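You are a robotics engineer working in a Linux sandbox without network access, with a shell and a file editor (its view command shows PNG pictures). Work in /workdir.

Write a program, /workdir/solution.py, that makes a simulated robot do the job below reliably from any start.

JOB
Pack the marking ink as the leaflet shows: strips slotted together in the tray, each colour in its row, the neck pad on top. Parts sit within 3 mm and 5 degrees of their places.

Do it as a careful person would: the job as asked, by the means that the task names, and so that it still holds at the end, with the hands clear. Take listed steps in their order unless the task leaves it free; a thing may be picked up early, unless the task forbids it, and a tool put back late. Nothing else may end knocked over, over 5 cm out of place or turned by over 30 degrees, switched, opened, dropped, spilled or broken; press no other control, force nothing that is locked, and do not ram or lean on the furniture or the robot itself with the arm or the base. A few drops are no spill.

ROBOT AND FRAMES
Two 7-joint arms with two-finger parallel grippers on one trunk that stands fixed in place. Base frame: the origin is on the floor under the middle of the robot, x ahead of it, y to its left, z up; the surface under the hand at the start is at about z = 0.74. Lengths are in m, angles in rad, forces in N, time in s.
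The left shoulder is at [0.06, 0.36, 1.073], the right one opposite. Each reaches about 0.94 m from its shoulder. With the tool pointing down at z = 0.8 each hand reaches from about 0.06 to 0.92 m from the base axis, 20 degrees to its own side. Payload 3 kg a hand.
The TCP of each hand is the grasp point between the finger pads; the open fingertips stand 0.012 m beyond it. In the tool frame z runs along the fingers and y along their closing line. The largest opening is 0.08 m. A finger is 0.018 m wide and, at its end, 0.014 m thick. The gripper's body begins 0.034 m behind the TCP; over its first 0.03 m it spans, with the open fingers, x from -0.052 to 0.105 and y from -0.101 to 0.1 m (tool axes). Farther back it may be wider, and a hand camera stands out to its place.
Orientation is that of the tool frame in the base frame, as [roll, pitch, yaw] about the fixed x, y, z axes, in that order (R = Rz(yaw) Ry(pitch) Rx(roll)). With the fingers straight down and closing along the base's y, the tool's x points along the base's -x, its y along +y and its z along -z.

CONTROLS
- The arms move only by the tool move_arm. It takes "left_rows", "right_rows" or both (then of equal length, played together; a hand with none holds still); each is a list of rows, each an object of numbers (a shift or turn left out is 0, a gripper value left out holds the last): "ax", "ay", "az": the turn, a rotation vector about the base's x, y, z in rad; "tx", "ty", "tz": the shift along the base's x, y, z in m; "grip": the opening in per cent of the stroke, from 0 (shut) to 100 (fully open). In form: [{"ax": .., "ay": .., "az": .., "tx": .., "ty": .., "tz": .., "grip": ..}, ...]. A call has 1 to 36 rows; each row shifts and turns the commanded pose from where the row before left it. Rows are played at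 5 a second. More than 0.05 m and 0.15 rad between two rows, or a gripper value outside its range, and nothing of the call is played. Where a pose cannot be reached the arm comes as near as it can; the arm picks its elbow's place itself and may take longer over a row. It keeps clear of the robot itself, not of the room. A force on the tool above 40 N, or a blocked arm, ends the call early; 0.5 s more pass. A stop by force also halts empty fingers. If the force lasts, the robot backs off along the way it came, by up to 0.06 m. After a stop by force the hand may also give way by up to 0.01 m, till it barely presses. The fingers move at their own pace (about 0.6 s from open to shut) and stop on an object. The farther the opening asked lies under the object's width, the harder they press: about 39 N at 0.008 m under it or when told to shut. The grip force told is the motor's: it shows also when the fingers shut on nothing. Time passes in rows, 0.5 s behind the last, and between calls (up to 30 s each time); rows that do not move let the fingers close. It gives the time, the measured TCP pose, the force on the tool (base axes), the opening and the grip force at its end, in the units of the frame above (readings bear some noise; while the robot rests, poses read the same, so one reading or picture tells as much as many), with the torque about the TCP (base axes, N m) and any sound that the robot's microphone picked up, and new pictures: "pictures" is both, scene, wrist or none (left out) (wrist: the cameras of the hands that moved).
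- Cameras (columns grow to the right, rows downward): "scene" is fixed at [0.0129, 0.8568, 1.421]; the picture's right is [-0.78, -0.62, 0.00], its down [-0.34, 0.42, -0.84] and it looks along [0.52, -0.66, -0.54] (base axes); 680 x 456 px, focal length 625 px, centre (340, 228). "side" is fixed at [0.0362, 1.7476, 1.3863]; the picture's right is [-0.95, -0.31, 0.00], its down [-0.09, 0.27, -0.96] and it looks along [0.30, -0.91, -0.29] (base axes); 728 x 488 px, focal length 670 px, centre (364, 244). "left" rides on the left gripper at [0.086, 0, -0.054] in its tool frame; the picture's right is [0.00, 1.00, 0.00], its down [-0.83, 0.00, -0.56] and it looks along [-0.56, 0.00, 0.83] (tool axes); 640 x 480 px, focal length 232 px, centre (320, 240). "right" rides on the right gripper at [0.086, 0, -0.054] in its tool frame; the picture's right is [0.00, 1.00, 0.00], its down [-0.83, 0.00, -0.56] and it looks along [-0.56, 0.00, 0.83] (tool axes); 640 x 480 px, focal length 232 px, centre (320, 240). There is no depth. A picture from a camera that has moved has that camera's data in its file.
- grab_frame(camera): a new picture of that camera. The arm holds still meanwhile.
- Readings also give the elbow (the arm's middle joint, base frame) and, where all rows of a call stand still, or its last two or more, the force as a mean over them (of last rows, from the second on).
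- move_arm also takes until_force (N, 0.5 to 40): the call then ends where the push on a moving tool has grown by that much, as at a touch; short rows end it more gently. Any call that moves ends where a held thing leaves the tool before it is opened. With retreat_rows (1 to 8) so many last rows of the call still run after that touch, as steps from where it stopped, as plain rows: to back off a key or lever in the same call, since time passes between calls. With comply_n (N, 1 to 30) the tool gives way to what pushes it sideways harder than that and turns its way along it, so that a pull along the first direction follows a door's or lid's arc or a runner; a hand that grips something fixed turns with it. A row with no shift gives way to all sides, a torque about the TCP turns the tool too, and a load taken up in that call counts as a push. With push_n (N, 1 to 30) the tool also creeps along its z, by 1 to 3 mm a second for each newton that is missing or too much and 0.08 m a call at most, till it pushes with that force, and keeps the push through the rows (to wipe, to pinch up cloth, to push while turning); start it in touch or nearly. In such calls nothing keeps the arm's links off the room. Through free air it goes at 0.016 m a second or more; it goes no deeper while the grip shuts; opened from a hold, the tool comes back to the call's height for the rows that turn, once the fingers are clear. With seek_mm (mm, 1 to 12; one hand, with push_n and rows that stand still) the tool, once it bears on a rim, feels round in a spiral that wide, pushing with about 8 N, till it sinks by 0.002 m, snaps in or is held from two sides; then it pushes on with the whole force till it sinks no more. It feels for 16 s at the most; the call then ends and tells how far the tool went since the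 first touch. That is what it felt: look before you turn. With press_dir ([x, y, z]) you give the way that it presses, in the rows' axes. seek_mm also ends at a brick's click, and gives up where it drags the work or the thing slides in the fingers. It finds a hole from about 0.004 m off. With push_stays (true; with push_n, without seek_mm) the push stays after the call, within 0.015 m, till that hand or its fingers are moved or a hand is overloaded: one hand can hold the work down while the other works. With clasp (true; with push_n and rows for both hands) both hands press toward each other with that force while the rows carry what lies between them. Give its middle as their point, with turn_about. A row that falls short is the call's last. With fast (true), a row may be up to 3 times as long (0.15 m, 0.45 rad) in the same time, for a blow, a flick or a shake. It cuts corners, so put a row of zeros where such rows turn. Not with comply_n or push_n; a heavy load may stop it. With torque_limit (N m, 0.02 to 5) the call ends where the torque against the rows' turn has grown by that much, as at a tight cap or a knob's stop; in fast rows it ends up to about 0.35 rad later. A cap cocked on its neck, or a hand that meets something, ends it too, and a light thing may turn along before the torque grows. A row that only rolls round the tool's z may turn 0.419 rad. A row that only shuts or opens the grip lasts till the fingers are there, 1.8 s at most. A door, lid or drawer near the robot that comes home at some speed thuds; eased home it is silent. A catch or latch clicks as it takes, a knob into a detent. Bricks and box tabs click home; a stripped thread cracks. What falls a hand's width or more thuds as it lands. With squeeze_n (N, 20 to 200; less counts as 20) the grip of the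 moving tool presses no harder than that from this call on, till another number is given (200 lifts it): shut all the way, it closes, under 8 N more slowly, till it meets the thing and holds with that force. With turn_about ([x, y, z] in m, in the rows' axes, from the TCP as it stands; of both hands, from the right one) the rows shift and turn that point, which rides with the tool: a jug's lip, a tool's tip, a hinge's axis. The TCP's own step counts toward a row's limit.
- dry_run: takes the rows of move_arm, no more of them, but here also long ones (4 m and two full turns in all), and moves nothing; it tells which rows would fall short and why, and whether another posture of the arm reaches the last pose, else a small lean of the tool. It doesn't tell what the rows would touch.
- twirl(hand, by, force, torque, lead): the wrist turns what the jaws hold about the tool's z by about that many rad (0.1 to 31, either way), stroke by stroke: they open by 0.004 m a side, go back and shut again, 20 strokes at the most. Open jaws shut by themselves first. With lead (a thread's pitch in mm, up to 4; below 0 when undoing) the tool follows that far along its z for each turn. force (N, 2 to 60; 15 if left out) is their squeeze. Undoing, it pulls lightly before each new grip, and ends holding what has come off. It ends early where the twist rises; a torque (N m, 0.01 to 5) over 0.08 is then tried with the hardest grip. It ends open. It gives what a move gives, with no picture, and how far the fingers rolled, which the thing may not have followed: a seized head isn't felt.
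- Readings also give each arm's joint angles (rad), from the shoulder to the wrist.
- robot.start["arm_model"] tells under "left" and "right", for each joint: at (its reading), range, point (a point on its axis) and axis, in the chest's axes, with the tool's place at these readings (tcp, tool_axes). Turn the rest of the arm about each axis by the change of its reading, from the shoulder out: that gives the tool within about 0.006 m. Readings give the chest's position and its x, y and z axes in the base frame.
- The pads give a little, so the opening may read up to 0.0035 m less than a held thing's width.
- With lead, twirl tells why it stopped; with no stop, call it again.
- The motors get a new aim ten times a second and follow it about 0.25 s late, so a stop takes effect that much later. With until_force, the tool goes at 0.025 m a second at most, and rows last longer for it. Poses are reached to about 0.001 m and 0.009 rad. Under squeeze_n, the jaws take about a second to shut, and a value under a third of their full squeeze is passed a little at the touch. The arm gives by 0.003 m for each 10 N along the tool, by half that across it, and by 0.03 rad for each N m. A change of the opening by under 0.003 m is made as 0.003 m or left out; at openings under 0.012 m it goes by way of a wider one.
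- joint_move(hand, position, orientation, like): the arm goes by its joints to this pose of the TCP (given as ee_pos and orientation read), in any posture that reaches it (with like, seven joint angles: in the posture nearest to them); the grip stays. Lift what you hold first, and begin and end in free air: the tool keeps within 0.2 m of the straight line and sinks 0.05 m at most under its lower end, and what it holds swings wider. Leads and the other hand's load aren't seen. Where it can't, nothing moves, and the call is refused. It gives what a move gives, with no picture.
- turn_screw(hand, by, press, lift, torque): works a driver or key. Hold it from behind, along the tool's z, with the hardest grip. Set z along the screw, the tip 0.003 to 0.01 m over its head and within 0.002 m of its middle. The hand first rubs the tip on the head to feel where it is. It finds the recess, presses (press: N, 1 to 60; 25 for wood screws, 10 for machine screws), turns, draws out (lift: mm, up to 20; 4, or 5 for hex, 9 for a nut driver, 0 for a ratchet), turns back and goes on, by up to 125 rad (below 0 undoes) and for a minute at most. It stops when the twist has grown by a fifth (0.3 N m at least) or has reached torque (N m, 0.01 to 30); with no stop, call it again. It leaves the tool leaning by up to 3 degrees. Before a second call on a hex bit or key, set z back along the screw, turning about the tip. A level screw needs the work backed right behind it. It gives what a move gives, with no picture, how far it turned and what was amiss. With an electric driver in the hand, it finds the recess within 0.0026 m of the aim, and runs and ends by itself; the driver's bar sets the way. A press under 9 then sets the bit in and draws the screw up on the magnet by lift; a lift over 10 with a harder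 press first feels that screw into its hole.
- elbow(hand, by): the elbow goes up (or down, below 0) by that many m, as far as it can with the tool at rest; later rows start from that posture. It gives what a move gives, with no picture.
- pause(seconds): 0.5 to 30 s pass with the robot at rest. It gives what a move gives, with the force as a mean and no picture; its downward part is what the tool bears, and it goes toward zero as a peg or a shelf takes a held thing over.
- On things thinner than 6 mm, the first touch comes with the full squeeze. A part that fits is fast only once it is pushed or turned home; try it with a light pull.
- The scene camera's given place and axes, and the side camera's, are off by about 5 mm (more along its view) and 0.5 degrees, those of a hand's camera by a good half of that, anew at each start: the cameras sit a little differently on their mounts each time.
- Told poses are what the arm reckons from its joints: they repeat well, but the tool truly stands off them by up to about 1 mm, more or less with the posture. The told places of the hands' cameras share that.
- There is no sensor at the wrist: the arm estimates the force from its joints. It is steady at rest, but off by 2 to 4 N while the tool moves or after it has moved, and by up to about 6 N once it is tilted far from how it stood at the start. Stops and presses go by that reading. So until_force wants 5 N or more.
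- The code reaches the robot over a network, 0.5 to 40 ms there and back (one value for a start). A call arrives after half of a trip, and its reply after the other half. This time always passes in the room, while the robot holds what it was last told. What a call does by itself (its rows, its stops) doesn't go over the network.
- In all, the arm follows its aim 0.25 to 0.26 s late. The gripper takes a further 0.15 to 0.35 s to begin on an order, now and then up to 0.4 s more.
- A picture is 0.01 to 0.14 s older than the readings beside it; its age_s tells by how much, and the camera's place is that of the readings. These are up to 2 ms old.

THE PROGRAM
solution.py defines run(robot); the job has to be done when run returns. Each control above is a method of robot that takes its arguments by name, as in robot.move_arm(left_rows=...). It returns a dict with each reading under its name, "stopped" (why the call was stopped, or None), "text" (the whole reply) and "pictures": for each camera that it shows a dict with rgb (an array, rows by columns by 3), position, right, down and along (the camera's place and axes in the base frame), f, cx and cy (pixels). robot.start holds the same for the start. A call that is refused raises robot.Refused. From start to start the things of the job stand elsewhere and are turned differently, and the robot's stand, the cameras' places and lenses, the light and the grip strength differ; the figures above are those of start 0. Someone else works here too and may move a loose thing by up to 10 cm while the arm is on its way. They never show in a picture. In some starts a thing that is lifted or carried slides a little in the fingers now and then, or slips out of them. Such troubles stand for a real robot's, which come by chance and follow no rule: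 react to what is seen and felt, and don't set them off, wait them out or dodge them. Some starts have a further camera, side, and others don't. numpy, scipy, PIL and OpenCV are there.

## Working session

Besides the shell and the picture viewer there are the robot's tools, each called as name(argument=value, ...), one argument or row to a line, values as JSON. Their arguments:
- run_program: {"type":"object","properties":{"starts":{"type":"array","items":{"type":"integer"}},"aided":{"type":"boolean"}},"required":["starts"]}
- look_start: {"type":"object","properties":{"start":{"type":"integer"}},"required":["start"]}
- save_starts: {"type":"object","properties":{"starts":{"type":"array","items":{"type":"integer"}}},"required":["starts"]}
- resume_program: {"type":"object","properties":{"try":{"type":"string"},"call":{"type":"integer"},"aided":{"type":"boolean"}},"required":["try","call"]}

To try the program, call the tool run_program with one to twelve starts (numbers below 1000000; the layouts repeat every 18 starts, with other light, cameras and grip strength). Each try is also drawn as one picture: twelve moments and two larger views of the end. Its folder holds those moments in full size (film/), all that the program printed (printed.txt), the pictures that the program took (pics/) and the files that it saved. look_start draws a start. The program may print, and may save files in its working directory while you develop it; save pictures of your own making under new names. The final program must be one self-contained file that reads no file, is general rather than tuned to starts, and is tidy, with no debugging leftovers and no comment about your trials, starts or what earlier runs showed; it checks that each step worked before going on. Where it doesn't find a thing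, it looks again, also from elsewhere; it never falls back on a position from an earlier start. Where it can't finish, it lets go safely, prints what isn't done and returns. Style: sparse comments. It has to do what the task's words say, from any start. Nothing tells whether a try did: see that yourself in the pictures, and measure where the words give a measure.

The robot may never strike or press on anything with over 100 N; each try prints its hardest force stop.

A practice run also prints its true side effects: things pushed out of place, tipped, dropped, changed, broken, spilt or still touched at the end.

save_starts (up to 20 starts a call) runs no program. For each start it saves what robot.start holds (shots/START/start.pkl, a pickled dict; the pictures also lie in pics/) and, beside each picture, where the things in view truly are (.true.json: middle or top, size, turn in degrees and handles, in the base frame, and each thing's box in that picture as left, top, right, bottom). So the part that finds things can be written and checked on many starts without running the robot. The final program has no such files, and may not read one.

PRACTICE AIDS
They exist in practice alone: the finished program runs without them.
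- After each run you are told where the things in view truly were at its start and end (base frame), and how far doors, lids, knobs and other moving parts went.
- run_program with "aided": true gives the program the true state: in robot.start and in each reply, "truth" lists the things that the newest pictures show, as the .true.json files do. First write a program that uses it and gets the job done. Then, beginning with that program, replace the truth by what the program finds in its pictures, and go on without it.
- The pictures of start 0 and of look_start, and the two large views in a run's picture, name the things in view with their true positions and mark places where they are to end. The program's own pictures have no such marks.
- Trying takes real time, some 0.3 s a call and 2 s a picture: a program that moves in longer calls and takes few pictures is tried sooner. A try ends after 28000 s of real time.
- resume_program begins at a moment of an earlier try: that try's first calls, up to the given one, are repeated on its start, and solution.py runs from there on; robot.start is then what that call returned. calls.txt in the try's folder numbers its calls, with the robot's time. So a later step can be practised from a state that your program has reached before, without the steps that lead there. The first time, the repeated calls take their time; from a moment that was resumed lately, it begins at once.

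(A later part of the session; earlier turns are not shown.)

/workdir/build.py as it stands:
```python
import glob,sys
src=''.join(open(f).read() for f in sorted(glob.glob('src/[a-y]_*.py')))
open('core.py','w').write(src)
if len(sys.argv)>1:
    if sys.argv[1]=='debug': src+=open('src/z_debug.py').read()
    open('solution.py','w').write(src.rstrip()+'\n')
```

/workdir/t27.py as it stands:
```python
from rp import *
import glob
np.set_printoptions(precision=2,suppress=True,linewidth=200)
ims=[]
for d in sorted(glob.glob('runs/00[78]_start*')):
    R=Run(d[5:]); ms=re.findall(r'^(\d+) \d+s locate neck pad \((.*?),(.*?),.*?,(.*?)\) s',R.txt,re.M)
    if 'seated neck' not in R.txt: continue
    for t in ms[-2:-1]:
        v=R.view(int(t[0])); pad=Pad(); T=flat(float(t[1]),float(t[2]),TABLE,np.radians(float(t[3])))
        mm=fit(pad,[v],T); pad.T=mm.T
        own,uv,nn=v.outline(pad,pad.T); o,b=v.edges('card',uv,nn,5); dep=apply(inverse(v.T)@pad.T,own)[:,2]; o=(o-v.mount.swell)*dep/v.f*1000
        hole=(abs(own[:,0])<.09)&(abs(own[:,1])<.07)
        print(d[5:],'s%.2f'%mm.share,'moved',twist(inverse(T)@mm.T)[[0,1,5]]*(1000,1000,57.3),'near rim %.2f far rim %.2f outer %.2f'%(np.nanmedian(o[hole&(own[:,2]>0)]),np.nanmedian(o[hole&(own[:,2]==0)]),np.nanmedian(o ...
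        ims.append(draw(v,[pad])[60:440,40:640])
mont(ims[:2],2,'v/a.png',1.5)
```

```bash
s=s.replace('''    part that lies over bare table instead; spread: what a pixel of error means for the pose."""

    def __init__(self, T, hits, total, bare, spread):
        self.T, self.hits, self.total, self.spread = T, hits, total, spread
''','''    part that lies over bare table instead."""

    def __init__(self, T, hits, total, bare):
        self.T, self.hits = T, hits
''')
s=s.replace('''    spread = np.zeros(13)
    spread[free] = np.sqrt(np.diag(np.linalg.inv(H)))
''','').replace("total, bare, spread[:6])","total, bare)")
open(p,'w').write(s)

p='src/d_hand.py'; s=open(p).read()
s=s.replace('''def clearance(T, opening, points, fingers=True):
    """Least distance between the hand at T and the points or the table."""
    middle, half = (a if fingers else a[:2] for a in hand_boxes(opening))
''','''def clearance(T, opening, points):
    """Least distance between the hand at T and the points or the table."""
    middle, half = hand_boxes(opening)
''')
s=s.replace('''    points = points[np.linalg.norm(points - apply(T, [0, 0, -.1]), axis=1) < .28]
    if len(points):
        out = abs((points - T[:3, 3]) @ T[:3, :3] - middle[:, None]) - half[:, None]
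''','''    points = (points - T[:3, 3]) @ T[:3, :3]
    points = points[np.all(abs(points - (.025, 0, -.14)) < (.13, .145, .19), 1)]
    least = min(least, .03)
    if len(points):
        out = abs(points - middle[:, None]) - half[:, None]
''')
s=s.replace('''"""Least distance between the hand at T and the points or the table."""''','''"""Least distance between the hand at T and the points or the table, up to 0.03."""''')
s=s.replace("self.load = self.grasp = None","self.load = self.grasp = self.origin = None")
s=s.replace('''    def bearing(self''','''    @property
    def holding(self):
        return self.load is not None and max(self.grasp.width - .0035, .001) < self.opening < self.grasp.width + .002

    def bearing(self''')
s=s.replace("if stretch > .711 or abs(turn) > 2.65:","if stretch > .711 or abs(turn) > 2.65 or T[2, 2] > -.17:")
s=s.replace("+ .08 * abs(turn - self.side * np.pi / 4))","+ .08 * abs(turn - self.side * np.pi / 4) + 4 * abs(T[2, 1]))")
s=s.replace("self.aim = goals[-1] @ frame(.2 * off[:3], .2 * off[3:])","self.aim = goals[-1] @ frame(.7 * off[:3], .7 * off[3:])")
open(p,'w').write(s)
E
cat > src/e_job.py <<'E'
# ---------------------------------------------------------------- what is where

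class Bench:
    """The poses of all things, and the places in the tray, stage by stage."""

    def __init__(self):
        self.tray, self.rack, self.pad, self.leaflet = Tray(), Rack(), Pad(), Leaflet()
        self.bottles, self.stages = [], []
        self.held = self.worktop = None

    @property
    def places(self):
        return [place for stage in self.stages for place in stage]

    @property
    def packed(self):
        return [place.part for place in self.places if place.part]

    @property
    def loose(self):
        for strip in self.rack.strips:
            strip.T = None if self.rack.T is None else self.rack.T @ strip.slot
        return [thing for thing in (*self.rack.strips, *self.bottles, self.pad)
                if thing.T is not None and thing is not self.held and thing not in self.packed]

    def missing(self, name):
        return PARTS[name] - sum(thing.name == name for thing in self.loose + self.packed + [self.held] if thing)

    def things(self, *but):
        for place in self.places:
            if place.part:
                place.part.T = self.tray.T @ place.at
        return [thing for thing in (self.tray, self.rack, self.leaflet, *self.loose, *self.packed)
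                if thing.T is not None and thing not in but]

    def obstacles(self, *but):
        return np.vstack([np.zeros((0, 3))] + [apply(thing.T, thing.hull) for thing in self.things(*but)])

    def on_worktop(self, points):
        return np.all([self.worktop.find_simplex(points[:, :2] + off) >= 0 for off in lathe([(.02, 0)], 6)[:, :2]], 0)

    def free_spots(self, room, *but):
        """Well spread poses on the table with that much room round them, the roomy and central ones first."""
        spots = grid(np.arange(.2, 1, .015), np.arange(-.7, .7, .015), [TABLE])
        taken = [self.obstacles(*but)] + [apply(thing.T, self.pad.holes) for thing in (self.tray, self.pad)]
        gap = cKDTree(np.vstack(taken)[:, :2]).query(spots[:, :2])[0]
        appeal = 3 * np.minimum(gap, .1) - np.hypot(spots[:, 0] - .5, spots[:, 1])
        free, chosen = (gap > room) & self.on_worktop(spots), []
        for spot in spots[free][np.argsort(-appeal[free])]:
            if all(np.linalg.norm(spot - other) > .06 for other in chosen):
                chosen.append(spot)
        return [frame(spot) for spot in chosen]

    def locate(self, thing, views):
        """Find the thing where it was, or else by a search."""
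        matches = [] if thing.T is None else [fit(thing, views, thing.T)]
        if not any(m.good and m.share > .6 for m in matches):
            matches += [fit(thing.at(T), views, T) for T in search(thing, views, count=3)]
        best = max((m for m in matches if m.good), key=lambda m: m.merit, default=None)
        if best:
            thing.T = thing.like(best.T, thing.T)
        return best

    def refresh(self, thing, view, within):
        """Fit a thing anew that should not have moved by more than that."""
        match = fit(thing, [view], thing.T)
        if not match.good or np.linalg.norm(apply(match.T, thing.hull) - apply(thing.T, thing.hull), axis=1).max() > within:
            raise Trouble(f"the {thing.name} is not where it was")
        thing.T = match.T

    def add_bottles(self, ink, matches):
        for match in sorted((m for m in matches if m.good), key=lambda m: -m.merit):
            axis = match.T[:3, 2]
            T = frame(apply(match.T, (0, 0, .055)), (0, 0, np.arctan2(axis[1], axis[0])))
            bottle = Bottle(ink, T @ tipped(np.arccos(axis[2]) if axis[2] < .99 else 0, 0))
            in_cell = bottle.upright and self.tray.covers(bottle.middle) and bottle.T[2, 3] < TABLE + .02
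            others = [thing for thing in self.things() if isinstance(thing, Bottle)]
            if (self.missing(bottle.name) and not in_cell and bottle.middle[2] > TABLE + .014
                    and all(np.linalg.norm(bottle.middle - other.middle) > .03 for other in others)):
                self.bottles.append(bottle)

    def find_bottles(self, views):
        self.bottles = []
        for ink in INKS:
            model = Bottle(ink)
            if self.missing(model.name):
                self.add_bottles(ink, [fit(model, views, T, reaches=(5, 3, 2)) for T in search(model, views, count=8)])
        for ink in INKS:
            if self.missing(ink + " bottle"):
                known = [apply(b.T, part) for b in self.things() if isinstance(b, Bottle) for part in b.parts]
                rest = [view.behind(known) for view in views]
                poses = [T for lie in FallenBottle.lies for T in search(FallenBottle(ink, lie), rest, count=2)]
                self.add_bottles(ink, [fit(Bottle(ink), rest, T, (.02,) * 3 + (.3,) * 3, frame(apply(T, (0, 0, .055))),
                                           (8, 5, 3, 2, 2)) for T in poses])

    def find_in_tray(self, views):
        """Look for missing parts at the empty places, where they may have dropped in."""
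        for place in self.places:
            T = self.tray.T @ place.at
            if place.name.endswith("strip"):
                strip = Strip(place.name == "long strip")
                if not place.part and self.missing(place.name) and any(shows_strip(v, strip, T) for v in views):
                    place.part = strip
            for bottle in (Bottle(ink, T) for ink in INKS if place.name.endswith("bottle")):
                if not place.part and self.missing(bottle.name) and shows_cap(views, bottle, T):
                    if bottle.name == place.name:
                        place.part = bottle
                    else:
                        self.bottles.append(bottle)

    def take_stock(self, views):
        """Update every pose from the views; tells whether all things were found."""
        things = [self.tray, self.leaflet] + [self.rack] * bool(self.rack.strips)
        things += [self.pad] * (self.pad is not self.held and self.pad not in self.packed)
        found = [self.locate(thing, views) for thing in things]
        if found[0]:
            self.find_bottles(views)
            self.find_in_tray(views)
        return all(found) and not any(map(self.missing, PARTS))

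    def read_leaflet(self, views):
        """The order of the colours, from left to right in the leaflet's view from above."""
        votes = np.zeros((4, 4))
        for (i, row), (j, ink), view in itertools.product(enumerate(Leaflet.rows), enumerate(INKS), views):
            tint, seen = view.read(ink, apply(self.leaflet.T, row))
            votes[i, j] += tint[seen].sum()
        order = max(itertools.permutations(range(4)), key=lambda order: votes[range(4), order].sum())
        if np.sum(votes.argmax(1) == order) < 3:
            raise Trouble("the leaflet can't be read")
        return [INKS[j] for j in order]

    def lay_out(self, order):
        self.worktop = Delaunay(np.vstack([p[p[:, 2] < TABLE + .02, :2] for p in [self.obstacles()]]))
        self.tray.T = self.tray.like(self.tray.T, self.leaflet.T @ flat(0, 0, 0, -np.pi / 2))
        self.stages = [[Place("long strip", flat(0, y, .004)) for y in (-PITCH / 2, PITCH / 2)],
                       [Place("short strip", flat(x, 0, .004, np.pi / 2)) for x in (-PITCH, 0, PITCH)]]
        self.stages += [[Place(ink + " bottle", flat(PITCH * (k - 1.5), y, .004)) for y in (-PITCH, 0, PITCH)]
                        for k, ink in enumerate(order)]
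        self.stages += [[Place("neck pad", flat(0, 0, RIM))]]


def shows_strip(view, strip, T):
    """Whether the strip's top edge shows as a bright ridge."""
    xs, light, best = np.linspace(.006 - strip.half, strip.half - .006, 40), view.rgb.mean(2), 0
    for y in np.linspace(-.001, .001, 5):
        lines = [view.project(apply(T, grid(xs, [y + side], [STRIP_HEIGHT]))) for side in (-.0035, 0, .0035)]
        left, top, right = (sample(light, line) for line in lines)
        seen = sample(view.free, lines[1]) > .9
        best = max(best, np.sum((top > 1.08 * np.maximum(left, right)) & seen) / max(seen.sum(), 10))
    return best > .4


def shows_cap(views, bottle, T):
    readings = [view.read(bottle.tint, apply(T, lathe([(.006, .09), (.005, .095)], 8))) for view in views]
    tint, seen = map(np.concatenate, zip(*readings))
    return seen.sum() >= 4 and tint[seen].mean() > .6


E
cat > src/f_job.py <<'E'
# ---------------------------------------------------------------- the job

CARRY = TABLE + .114
LOOKOUTS = (
    {"left": (((.50, .40, 1.06), 0, -.3), ((.64, .14, 1.06), 0, -.2)),
     "right": (((.47, -.28, 1.06), 0, -.3), ((.68, -.16, 1.06), 0, -.2))},
    {"left": (((.66, .46, 1.06), -1.2, -.2), ((.42, .12, 1.06), -1.2, -.3)),
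     "right": (((.42, -.10, 1.06), 1.2, -.3), ((.70, -.40, 1.06), 1.0, -.1))},
)
SETBACKS = 14
Plan = collections.namedtuple("Plan", "hand thing grasp pick index put")


def carried(T, thing, grasp):
    """The tool pose over T at which the thing, held by this grasp, clears all others."""
    return moved(T, dz=max(CARRY - apply(T @ inverse(grasp.T), thing.hull)[:, 2].min(), .03))


def best_poses(hand, thing, T, grasp, opening, points):
    """Tool poses that hold the thing at T by this grasp, each with its cost, cheapest first."""
    found, rise = [], carried(T @ grasp.T, thing, grasp)[2, 3] - (T @ grasp.T)[2, 3]
    points = points[np.linalg.norm(points - T[:3, 3], axis=1) < .42]
    for variant in thing.variants(T):
        pose = variant @ grasp.T
        cost = max(hand.strain(pose), hand.strain(moved(pose, dz=rise)))
        if cost < np.inf and (gap := clearance(pose, opening, points)) > .0015:
            found.append((cost + 1.5 * ramp(gap, .012, .0015), pose))
    return sorted(found, key=lambda option: option[0])


class Job:
    def __init__(self, robot):
        self.hands = [Hand(robot, name) for name in ("left", "right")]
        self.bench = Bench()
        self.active, self.rounds, self.mishap = self.hands[0], 0, None

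    # ---- moving about

    def route(self, hand, start, goal, thing=None, grasp=None):
        """Goals that lead from start to goal within reach and clear of all things."""
        points = self.bench.obstacles(thing)
        tree = cKDTree(points) if thing else None

        def passable(T):
            if thing and tree.query(apply(T @ inverse(grasp.T), thing.bulk))[0].min() < .01:
                return False
            return .17 < hand.stretch(T) < .714 and clearance(T, .04, points) > .006

        middle = (hand.coordinates(start) + hand.coordinates(goal)) / 2
        inward = -np.array([np.cos(hand.bearing(middle)), np.sin(hand.bearing(middle))])
        detours = [[]] + [[tool(middle[:3] + (*inward * pull, rise), *middle[3:])] for pull, rise in (
            (.07, 0), (0, .05), (.15, .03), (-.1, 0), (.08, .09), (.25, .08), (.1, .15))]
        for via in detours:
            goals = via + [goal]
            path = [T for A, B in zip([start] + via, goals) for T in hand.between(A, B, .025, .15)]
            if all(map(passable, path[1:-1])):
                return goals
        raise Trouble("there is no clear way")

    def park(self, hand):
        if apart(hand.aim, hand.rest) > .01:
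            self.active = hand
            hand.go(*self.route(hand, hand.aim, hand.rest, hand.load, hand.grasp))

    def make_way(self, hand):
        for other in self.hands:
            if other is not hand:
                self.park(other)
        self.active = hand

    def travel(self, hand, goal, lift=None, **options):
        self.make_way(hand)
        first = [] if lift is None else [lift]
        return hand.go(*first, *self.route(hand, (first or [hand.aim])[0], goal, hand.load, hand.grasp), **options)

    # ---- looking

    def look_from(self, hand, T):
        return hand.unmasked(self.travel(hand, T, opening=None if hand.load else .08, look=True))

    def look_round(self):
        self.rounds += 1
        return [self.look_from(hand, tool(*spot)) for hand in sorted(self.hands, key=lambda h: h is not self.active)
                for spot in LOOKOUTS[(self.rounds - 1) % 2][hand.name]]

    def look_closely(self, xy, hand=None):
        """Views of one spot with the wrist turned this way and that."""
        hand = hand or min(self.hands, key=lambda h: np.linalg.norm(h.shoulder[:2] - xy))
        bearing, points, views = hand.bearing(xy), self.bench.obstacles(), []
        inward = -np.array([np.cos(bearing), np.sin(bearing)])
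        for turn, height, lean in ((1.4, .26, 0), (.7, .2, 0), (0, .21, -.25), (-.7, .2, 0), (-1.6, .26, 0)):
            poses = (tool((*(xy + inward * pull), TABLE + height + .04 * bool(hand.load)), bearing + hand.side * turn, lean)
                     for pull in np.r_[.02:.5:.01, 0:-.2:-.01])
            T = next((T for T in poses if .25 < hand.stretch(T) < .69 and clearance(T, .08, points) > .029), None)
            if T is not None:
                views.append(self.look_from(hand, T))
        return views

    def survey(self):
        """Find all things anew, looking closer and from elsewhere for as long as something is amiss."""
        bench, views = self.bench, self.look_round()
        if bench.take_stock(views) and all(bottle.upright for bottle in bench.bottles):
            return
        for xy in [bottle.middle[:2] for bottle in bench.bottles if not bottle.upright] or [self.mishap]:
            views += self.look_closely(xy)
        if not bench.take_stock(views):
            if not bench.take_stock(views + self.look_round() + self.look_closely(bench.tray.xy)):
                raise Trouble("not all parts can be found")

    def calibrate(self, hand):
        """Learn the seat of the hand's camera from views of the tray."""
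        tray = self.bench.tray
        views, hand.mount.T, hand.mount.swell = self.look_closely(tray.xy, hand), np.eye(4), 0.0
        match = fit(tray, views, tray.T, (.05, .05, .001, 0, 0, .5), reaches=(16, 12, 8, 5, 3, 2, 2, 2), mount=hand.mount)
        if match.share < .7 or match.clash > .05:
            hand.mount.T, hand.mount.swell = np.eye(4), 0.0
            raise Trouble("the views of the tray disagree")
        tray.T = flat(*match.T[:2, 3], TABLE, heading(match.T))
        return views

    def prepare(self):
        self.bench = bench = Bench()
        views = self.look_round()
        for thing in (bench.tray, bench.leaflet):
            thing.T = next(iter(search(thing, views, count=1)), None)
            if thing.T is None:
                raise Trouble(f"the {thing.name} is not in sight")
        for hand in sorted(self.hands, key=lambda h: h is not self.active):
            views += self.calibrate(hand)
        if not bench.take_stock(views) and not bench.take_stock(views := self.look_round() + self.look_round()):
            raise Trouble("not all parts can be found")
        bench.lay_out(bench.read_leaflet(views))

    # ---- planning

    def plans(self, things, targets):
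        """Ways to take one of the things and set it down at one of the targets, the cheapest first."""
        options = []
        around = [self.bench.obstacles(thing) for thing in things]
        everything = around[0] if len(things) == 1 else self.bench.obstacles()
        for grasp, hand in itertools.product(things[0].grasps, self.hands):
            if len(options) >= 8 and grasp.cost > sorted(cost for cost, _ in options)[7]:
                continue
            starts = [(*start, thing) for thing, points in zip(things, around)
                      for start in best_poses(hand, thing, thing.T, grasp, grasp.wide, points)[:2]]
            ends = [(*end, index) for index, T in enumerate(targets if starts else ())
                    for end in best_poses(hand, things[0], T, grasp, grasp.narrow, everything)[:2]]
            options += [(grasp.cost + a + b + .2 * (hand is not self.active), Plan(hand, thing, grasp, pick, index, put))
                        for (a, pick, thing), (b, put, index) in itertools.product(starts, ends)]
        return [plan for _, plan in sorted(options, key=lambda option: option[0])]

    def choose(self, things, targets, tries=12):
        for plan in self.plans(things, targets)[:tries]:
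            hand, thing, grasp, pick, _, put = plan
            self.make_way(hand)
            over = carried(pick, thing, grasp)
            try:
                way = self.route(hand, hand.aim, over) + [pick, over]
                way += self.route(hand, over, carried(put, thing, grasp), thing, grasp) + [put]
            except Trouble:
                continue
            if hand.reaches(way):
                return plan
        return None

    def can_take(self, thing, points, grasps=None):
        return any(best_poses(hand, thing, thing.T, grasp, grasp.wide, points)
                   for grasp in grasps or thing.grasps for hand in self.hands)

    # ---- handling

    def pick(self, plan):
        bench, (hand, thing, grasp, pose) = self.bench, plan[:4]
        seen = bench.rack if isinstance(thing, Strip) else thing
        link = inverse(seen.T) @ pose
        bench.refresh(seen, self.travel(hand, carried(pose, thing, grasp), opening=grasp.wide, look=True), .01)
        pose = seen.T @ link
        hand.go(pose @ frame((0, 0, -.03)))
        if hand.feel(pose, look=True) > .002:
            raise Trouble(f"something is in the way at the {thing.name}")
        bench.refresh(copy.copy(seen), hand.view(), .006)
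        hand.grip(0)
        off = twist(inverse(pose) @ hand.T) * (1, 0, 1, 0, 1, 0)
        hand.load, hand.grasp = thing, grasp._replace(T=grasp.T @ frame(off[:3], off[3:]))
        if not hand.holding:
            hand.load = None
            raise Trouble(f"the fingers did not close on the {thing.name}")
        bench.held, hand.origin = thing, pose @ inverse(grasp.T)
        bench.rack.strips = [strip for strip in bench.rack.strips if strip is not thing]
        bench.bottles = [bottle for bottle in bench.bottles if bottle is not thing]

    def check_grasp(self, hand, view):
        """Measure how the load now sits in the fingers."""
        thing, T = hand.load, view.tool @ inverse(hand.grasp.T)
        if not hand.holding:
            raise Trouble(f"the {thing.name} has left the hand")
        if isinstance(thing, Strip):
            view = view.behind([apply(other.T, other.bulk) for other in self.bench.things()])
            match = fit(thing, [view], T, (.002, .001, 0, 0, 0, .005), view.tool, (20, 10, 5, 3))
            T = T @ frame(((inverse(T) @ match.T)[0, 3], 0, 0))
        elif isinstance(thing, Pad):
            match = fit(thing, [view], T, (.003, .002, .002, .01, .02, .01), view.tool)
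            T = match.T if match.good else T
        else:
            for droop in (0, .15, -.15, .3, -.3, .5, -.5):
                start = view.tool @ frame(turn=(0, droop, 0)) @ inverse(hand.grasp.T)
                match = fit(thing, [view], start, (.003, .0003, .003, .005, .05, .005), view.tool)
                if match.good:
                    T = match.T if apart(T, match.T) > .003 else T
                    break
        hand.grasp = hand.grasp._replace(T=inverse(T) @ view.tool)

    def viewpoint(self, hand, T):
        """From where to look at the load and its place: a little aside, where the load would hide too much."""
        over = carried(T @ hand.grasp.T, hand.load, hand.grasp)
        aside = {Pad: -.06 * T[:3, 0], Strip: .045 * over[:3, 0] * (1, 1, 0)}.get(type(hand.load), np.zeros(3))
        for part in (1, .6, .3):
            there = moved(over, *aside * part)
            if hand.stretch(there) < .711 and clearance(there, .04, self.bench.obstacles()) > .01:
                return there
        return over

    def put(self, hand, T, anchor=None):
        """Carry the load to the pose T, which moves with the anchor; let it down, let go and look."""
        bench, thing = self.bench, hand.load
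        view = self.travel(hand, self.viewpoint(hand, T), lift=carried(hand.aim, thing, hand.grasp)
                           if hand.aim[2, 3] < carried(hand.T, thing, hand.grasp)[2, 3] - .031 else None, look=True)
        self.check_grasp(hand, view)
        if anchor:
            at = inverse(anchor.T) @ T
            bench.refresh(anchor, hand.unmasked(view), .01)
            T = anchor.T @ at
        pose = T @ hand.grasp.T
        over = carried(pose, thing, hand.grasp)
        hand.go(*[over] * (apart(over, hand.aim) > .006), moved(pose, dz=thing.entry + .008))
        if hand.feel(moved(pose, dz=-.003)) > .012:
            raise Trouble(f"the {thing.name} does not go down to its place")
        hand.grip(hand.grasp.narrow)
        hand.load, bench.held, thing.T = None, None, T
        return hand.go(over, look=True)

    def set_down(self, hand, T):
        """Put the load on the table, or a strip back into the rack."""
        bench, thing = self.bench, hand.load
        if isinstance(thing, Strip):
            T = thing.like(bench.rack.T @ thing.slot, hand.origin)
            self.put(hand, T, bench.rack)
            bench.rack.strips.append(thing)
        else:
            self.put(hand, T)
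            bench.bottles += [thing] * isinstance(thing, Bottle)

    def seated(self, hand, place, thing, view):
        bench = self.bench
        if thing is bench.pad:
            views = self.look_closely(bench.tray.xy, hand)
            base = fit(bench.tray, [v.behind([apply(thing.T, thing.bulk)]) for v in views], bench.tray.T)
            top = fit(thing, views, thing.T, reaches=(8, 5, 3, 2, 2))
            if not (base.good and top.good):
                raise Trouble("the neck pad does not show on the tray")
            bench.tray.T, thing.T = base.T, top.T
            return apart(top.T, base.T @ place.at) < .002
        bench.refresh(bench.tray, view, .015)
        T = bench.tray.T @ place.at
        return shows_strip(view, thing, T) if isinstance(thing, Strip) else shows_cap([view], thing, T)

    def step(self, places):
        """Bring one part to one of these places, or a step nearer to that; tells whether it is packed."""
        bench = self.bench
        things = ([bottle for bottle in bench.bottles if bench.tray.covers(bottle.middle)][:1]
                  or [thing for thing in bench.loose if thing.name == places[0].name])
        targets = [bench.tray.T @ place.at for place in places if place.name == things[0].name]
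        plan = self.choose(things, targets)
        if not plan:
            self.relay(max(things, key=lambda thing: thing.T[2, 2]), targets)
            return False
        self.pick(plan)
        view = self.put(plan.hand, plan.put @ inverse(plan.grasp.T), bench.tray)
        if not self.seated(plan.hand, places[plan.index], plan.thing, view):
            raise Trouble(f"the {plan.thing.name} does not sit right")
        places[plan.index].part = plan.thing
        return True

    # ---- bottles that no hand can pack from where they are

    def shift(self, thing, targets):
        """Move the thing to the first of these poses on the table that a hand can bring it to."""
        for T in targets:
            if plan := self.choose([thing], [T], 4):
                self.pick(plan)
                self.set_down(plan.hand, plan.put @ inverse(plan.grasp.T))
                return True
        return False

    def relay(self, bottle, targets):
        bench = self.bench
        if not isinstance(bottle, Bottle):
            raise Trouble(f"no hand can bring the {bottle.name} to its place")
        spots = bench.free_spots(.035, bottle)
        if self.can_take(bottle, bench.obstacles(bottle)):
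            if self.shift(bottle, (T for T in spots[:20] if not targets or self.plans([bottle.at(T)], targets))):
                return
            steep = [grasp for grasp in bottle.grasps if .65 < grasp.T[2, 2] + 1.35 < .85]
            lying = (T @ flat(0, 0, 0, yaw) @ tipped(np.pi / 2, .02) for T in bench.free_spots(.07, bottle)[:8]
                     for yaw in np.radians(np.arange(0, 360, 45)))
            if not bottle.upright and self.shift(bottle, (
                    T for T in lying if self.can_take(bottle.at(T), bench.obstacles(bottle), steep))):
                return
        near = sorted((other for other in bench.bottles if other is not bottle and apart(other.T, bottle.T) < .24),
                      key=lambda other: np.linalg.norm(other.middle - bottle.middle))
        blocking = (near[k] for k in range(len(near)) if self.can_take(bottle, bench.obstacles(bottle, *near[:k + 1])))
        blocker = next(blocking, None)
        if not blocker and not bottle.upright and self.shove(bottle):
            return self.survey()
        away = [T for T in spots if np.linalg.norm(T[:3, 3] - bottle.middle) > .2]
        if not any(self.shift(other, away[:20]) for other in [blocker] * bool(blocker) + near[:3]):
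            raise Trouble(f"no hand can bring the {bottle.name} to its place")

    def shove(self, bottle):
        """Push a lying bottle lengthwise with the shut fingers to where it can be taken."""
        points, axis = self.bench.obstacles(bottle), bottle.T[:3, 2] * (1, 1, 0)
        low = cKDTree(points[points[:, 2] < bottle.middle[2] + .025, :2])
        line = apply(bottle.T, grid([0], [0], np.linspace(0, BOTTLE_HEIGHT, 7)))
        for length, (sign, z) in itertools.product(np.arange(.05, .27, .03), ((1, -.02), (-1, BOTTLE_HEIGHT + .02))):
            way = sign * length * axis
            swept = np.vstack([line + part * way for part in np.linspace(0, 1, 12)])
            if (low.query(swept[:, :2])[0].min() < .012 or not self.bench.on_worktop(line + way).all()
                    or not self.can_take(bottle.at(moved(bottle.T, *way * (1 - .02 / length))), points)):
                continue
            for hand, roll in itertools.product(self.hands, (-np.pi / 2, np.pi / 2)):
                touch = Grasp(tool((0, 0, z), 0, 0, roll) @ frame((0, 0, -.007)), 0, 0, 0, 0)
                for _, start in best_poses(hand, bottle, bottle.T, touch, 0, points):
                    end = moved(start, *way)
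                    path = [carried(start, bottle, touch), start, end, carried(end, bottle, touch)]
                    if all(clearance(T, 0, points) > .002 for T in hand.between(start, end, .015)):
                        self.make_way(hand)
                        if hand.reaches(self.route(hand, hand.aim, path[0]) + path[1:]):
                            self.travel(hand, path[0], opening=0)
                            if hand.feel(start) < .003:
                                hand.feel(end)
                            hand.go(moved(hand.aim, dz=path[3][2, 3] - hand.aim[2, 3]))
                            return True
        return False

    # ---- setbacks

    def withdraw(self):
        """Lift the working hand clear, with its load if it still has it."""
        hand = self.active
        self.mishap = hand.T[:2, 3]
        for other in self.hands:
            if other.load and not other.holding:
                other.load = self.bench.held = None
        if not hand.load and hand.reply[hand.name + "_grip_force"] > 5:
            hand.grip(min(hand.opening + .013, .08))
        height = CARRY + .088 if not hand.load else carried(hand.aim, hand.load, hand.grasp)[2, 3]
        if hand.aim[2, 3] < height - .031:
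            hand.go(moved(hand.aim, dz=height - hand.aim[2, 3]))

    def put_back(self):
        for hand in self.hands:
            if hand.load:
                self.set_down(hand, hand.origin)

    def work(self):
        setbacks, lost = 0, False
        while True:
            try:
                if lost:
                    self.withdraw()
                if not self.bench.stages:
                    self.prepare()
                elif lost:
                    self.survey()
                    self.put_back()
                lost = False
                stage = next((stage for stage in self.bench.stages if not all(place.part for place in stage)), None)
                if not stage:
                    return
                setbacks = 0 if self.step([place for place in stage if not place.part]) else setbacks + 1
                if setbacks > SETBACKS:
                    raise Trouble(f"the {stage[0].name} can't be brought to its place")
            except Trouble:
                setbacks, lost = setbacks + 2, True
                if setbacks > SETBACKS:
                    raise

    def finish(self):
        """Leave with empty hands, whatever came before."""
        for action in (self.withdraw, self.put_back, self.lower_load, *(lambda h=h: self.park(h) for h in self.hands)):
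            try:
                action()
            except Trouble as trouble:
                print("While clearing the hands:", trouble)

    def lower_load(self):
        for hand in self.hands:
            if hand.load:
                over = hand.aim
                hand.feel(moved(over, dz=TABLE - apply(over @ inverse(hand.grasp.T), hand.load.bulk)[:, 2].min()))
                hand.grip(hand.grasp.wide)
                hand.load = self.bench.held = None
                hand.go(over)


def run(robot):
    job = Job(robot)
    try:
        job.work()
    except Trouble as trouble:
        left = collections.Counter(PARTS) - collections.Counter(part.name for part in job.bench.packed)
        print(f"Stopped, since {trouble}. Not packed:", ", ".join(f"{count} x {name}" for name, count in left.items()))
    job.finish()
E
python - <<'E'
p='src/d_hand.py'; s=open(p).read()
s=s.rstrip()+'''

    def unmasked(self, view):
        """The view without what the load hides."""
        return view.behind([apply(view.tool @ inverse(self.grasp.T), p) for p in self.load.parts]) if self.load else view


'''
open(p,'w').write(s)
p='src/z_debug.py'; s=open(p).read()
a=s.index("def _held(")
s=s[:a]+'''def _held(job, hand):
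    tr = [t for t in _R[0].truth or [] if t['name'].split()[0] == hand.load.name.split()[0]]
    T = hand.T @ inverse(hand.grasp.T); c = apply(T, [0, 0, .048 if 'bottle' in hand.load.name else .033])
    t = min(tr, key=lambda t: np.linalg.norm(t['centre'] - c), default=None)
    return '' if not t or np.linalg.norm(t['centre'] - c) > .05 else ' true %s tilt %s' % (_v((t['centre'] - c) @ hand.T[:3, :3]), t['tilt'])
_LAST = [None, None]
_fit = fit
def fit(thing, views, T, *a, **k):
    _LAST[0] = _fit(thing, views, T, *a, **k); _LAST[1] = T
    return _LAST[0]
def _b(b): return '%s%.3f,%.3f' % (b.tint[:3], *b.middle[:2]) + ('' if b.upright and b.T[2, 3] < .741 else '!z%.3f,t%.0f,h%.0f' % (b.middle[2], np.degrees(np.arccos(b.T[2, 2])), np.degrees(np.arctan2(b.T[1, 2], b.T[0, 2]))))
_wrap(Bench, 'locate', lambda s, r, thing, views, *a: '%s %s %s' % (thing.name, _p(thing.T), _m(r)))
_refresh = Bench.refresh
def _refresh2(s, thing, view, within):
    try: _refresh(s, thing, view, within)
    finally: _say('%d %.0fs refresh %s %s %s d%.1f' % (_R[0].n, _R[0].clock, thing.name, _p(_LAST[0].T), _m(_LAST[0]), 1000 * apart(_LAST[0].T, _LAST[1])))
Bench.refresh = _refresh2
_wrap(Job, 'calibrate', lambda s, r, hand: '%s %s %.2f' % (hand.name, _v(twist(hand.mount.T)), hand.mount.swell))
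_wrap(Bench, 'take_stock', lambda s, r, v: '%s %s' % (r, ' '.join(map(_b, s.bottles))))
_wrap(Bench, 'read_leaflet', lambda s, r, v: str(r))
_wrap(Job, 'choose', lambda s, r, *a, **k: None if not r else '== %s %s grasp %.2f lean %.2f/%.2f roll %.2f pick %.3f put %.3f' % (r.hand.name, r.thing.name, r.grasp.cost / 2, r.hand.coordinates(r.pick)[4], r.hand.coordinates(r.put)[4], r.hand.coordinates(r.pick)[5], r.hand.stretch(r.pick), r.hand.stretch(r.put)))
_wrap(Job, 'check_grasp', lambda s, r, hand, view: '%s %s %s' % (hand.load.name, _m(_LAST[0]), _v(twist(inverse(view.tool) @ _LAST[0].T @ inverse(_LAST[1]) @ view.tool))) + ' w%.1f' % (hand.opening * 1000) + _held(s, hand))
_wrap(Job, 'seated', lambda s, r, hand, place, thing, view: '%s %s' % (place.name, r) + (' %s %s' % (_v(twist(inverse(s.bench.tray.T) @ thing.like(thing.T, s.bench.tray.T))), _m(_LAST[0])) if thing is s.bench.pad else ''))
_wrap(Hand, 'feel', lambda s, r, *a, **k: '%.1f F%s' % (r * 1000, s.reply[s.name + '_contact_force']))
_wrap(Job, 'shift', lambda s, r, thing, t: 'RELAY %s %s' % (r, _b(thing)))
_wrap(Job, 'shove', lambda s, r, *a: 'SHOVE %s' % r)
_wrap(Job, 'survey', lambda s, r: 'odd: ' + str([(t['name'][:5], t['centre'], t['yaw'], t['tilt']) for t in _R[0].truth or [] if t['tilt'] > 2]) + ' seen ' + ' '.join(_b(b) for b in s.bench.bottles if '!' in _b(b)))
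for _n in ('step', 'prepare', 'withdraw', 'put_back'): _wrap(Job, _n, lambda *a, **k: None)
_run = run
def run(robot, out='dbg.txt', rec=_Rec):
    _TXT[0] = open(out, 'w'); _R[0] = rec(robot)
    try:
        _run(_R[0])
    except Exception:
        _say(_tb.format_exc()); raise
    _say('END', _R[0].n, _R[0].clock)
'''
open(p,'w').write(s)
E
python build.py debug && python -m pyflakes core.py 2>&1 | head; python t27.py | head -3; cat > t31.py <<'E'
from rp import *
import time
for d,a,b in (('008_start1',84,96),('008_start5',172,184),('008_start7',146,158),('008_start10',150,162)):
    R=Run(d); vs=[R.view(n) for n in R.pics(a,b+1)]
    for sub in (vs[:4],vs):
        B=Bench(); B.rack.strips=[]; t0=time.time(); tr=R.truth(b); 
        B.locate(B.tray,sub); B.locate(B.leaflet,sub)
        B.lay_out(INKS)
        for p in B.places:
            c=apply(B.tray.T@p.at,(0,0,.048))
            if 'strip' in p.name: p.part=Strip('long' in p.name)
            elif 'bottle' in p.name and any(np.linalg.norm(c-t['centre'])<.01 and 'bottle' in t['name'] and 'tray' not in t['name'] for t in tr): p.part=Bottle(p.name.split()[0])
        ok=B.take_stock(sub)
        print(d,len(sub),ok,round(time.time()-t0,1),[(b_.tint,b_.middle.round(3).tolist(),np.degrees(np.arccos(b_.T[2,2])).round(),np.degrees(np.arctan2(b_.T[1,2],b_.T[0,2])).round()) for b_ in B.bottles if not b_.upright],[(t['centre'],t['yaw']) for t in tr if t['tilt']>5])
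E
python t31.py | sed 's/np.float64//g'
```

```text
python3.13: No module named pyflakes
007_start0 s0.62 moved [-0.11 -0.46  0.02] near rim nan far rim nan outer -0.13
007_start4 s0.70 moved [ 0.08 -0.52 -0.06] near rim nan far rim nan outer 0.12
008_start11 s0.69 moved [-0.09 -0.56 -0.01] near rim nan far rim nan outer 0.14
008_start1 4 False 3.5 [('black', [0.682, -0.168, 0.76], (88.0), (-66.0))] [([0.682, -0.168, 0.76], 25.0)]
008_start1 8 False 6.5 [('black', [0.682, -0.168, 0.76], (91.0), (-65.0))] [([0.682, -0.168, 0.76], 25.0)]
008_start5 4 False 3.1 [('red', [0.375, -0.323, 0.759], (91.0), (168.0))] [([0.375, -0.321, 0.76], -102.0)]
008_start5 8 False 4.9 [('red', [0.376, -0.322, 0.762], (91.0), (168.0))] [([0.375, -0.321, 0.76], -102.0)]
008_start7 4 False 3.1 [('red', [0.529, -0.097, 0.76], (89.0), (-122.0))] [([0.53, -0.097, 0.76], -33.0)]
008_start7 8 False 5.5 [('red', [0.53, -0.097, 0.76], (91.0), (-123.0))] [([0.53, -0.097, 0.76], -33.0)]
008_start10 4 False 3.1 [('blue', [0.645, -0.018, 0.763], (90.0), (74.0))] [([0.646, -0.018, 0.76], -17.0)]
008_start10 8 False 5.1 [('blue', [0.645, -0.018, 0.763], (91.0), (74.0))] [([0.646, -0.018, 0.76], -17.0)]/workdir/t27.py:13: RuntimeWarning: All-NaN slice encountered
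  print(d[5:],'s%.2f'%mm.share,'moved',twist(inverse(T)@mm.T)[[0,1,5]]*(1000,1000,57.3),'near rim %.2f far rim %.2f outer %.2f'%(np.nanmedian(o[hole&(own[:,2]>0)]),np.nanmedian(o[hole&(own[:,2]==0)]),np.nanmedian(o[~hole])))
```

```bash
cd /workdir && sed -i 's/return points, np.cross(out, (0, 0, 1))/return points, np.cross((0, 0, 1), out)/' src/b_things.py && python build.py debug && python t27.py | head -3; sed -i 's/print(d,len(sub),ok,/print(d,len(sub),ok,{k:B.missing(k) for k in PARTS if B.missing(k)},B.pad.T is not None,/; s/for sub in (vs\[:4\],vs)/for sub in (vs[:4],)/' t31.py; python t31.py | sed 's/np.float64//g' | cut -c1-120
```

```text
007_start0 s0.95 moved [-0.04 -0.49  0.01] near rim -0.17 far rim -0.04 outer -0.12
007_start4 s0.98 moved [ 0.03 -0.54 -0.03] near rim 0.10 far rim 0.00 outer 0.13
008_start11 s0.98 moved [-0.06 -0.59 -0.  ] near rim -0.01 far rim -0.24 outer 0.15
008_start1 4 True {} True 4.2 [('black', [0.682, -0.168, 0.76], (88.0), (-66.0))] [([0.682, -0.168, 0.76], 25.0)]
008_start5 4 True {} True 3.6 [('red', [0.375, -0.323, 0.759], (91.0), (168.0))] [([0.375, -0.321, 0.76], -102.0)]
008_start7 4 True {} True 3.0 [('red', [0.529, -0.097, 0.76], (89.0), (-122.0))] [([0.53, -0.097, 0.76], -33.0)]
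008_start10 4 True {} True 3.3 [('blue', [0.645, -0.018, 0.763], (90.0), (74.0))] [([0.646, -0.018, 0.76], -17.0)]
```

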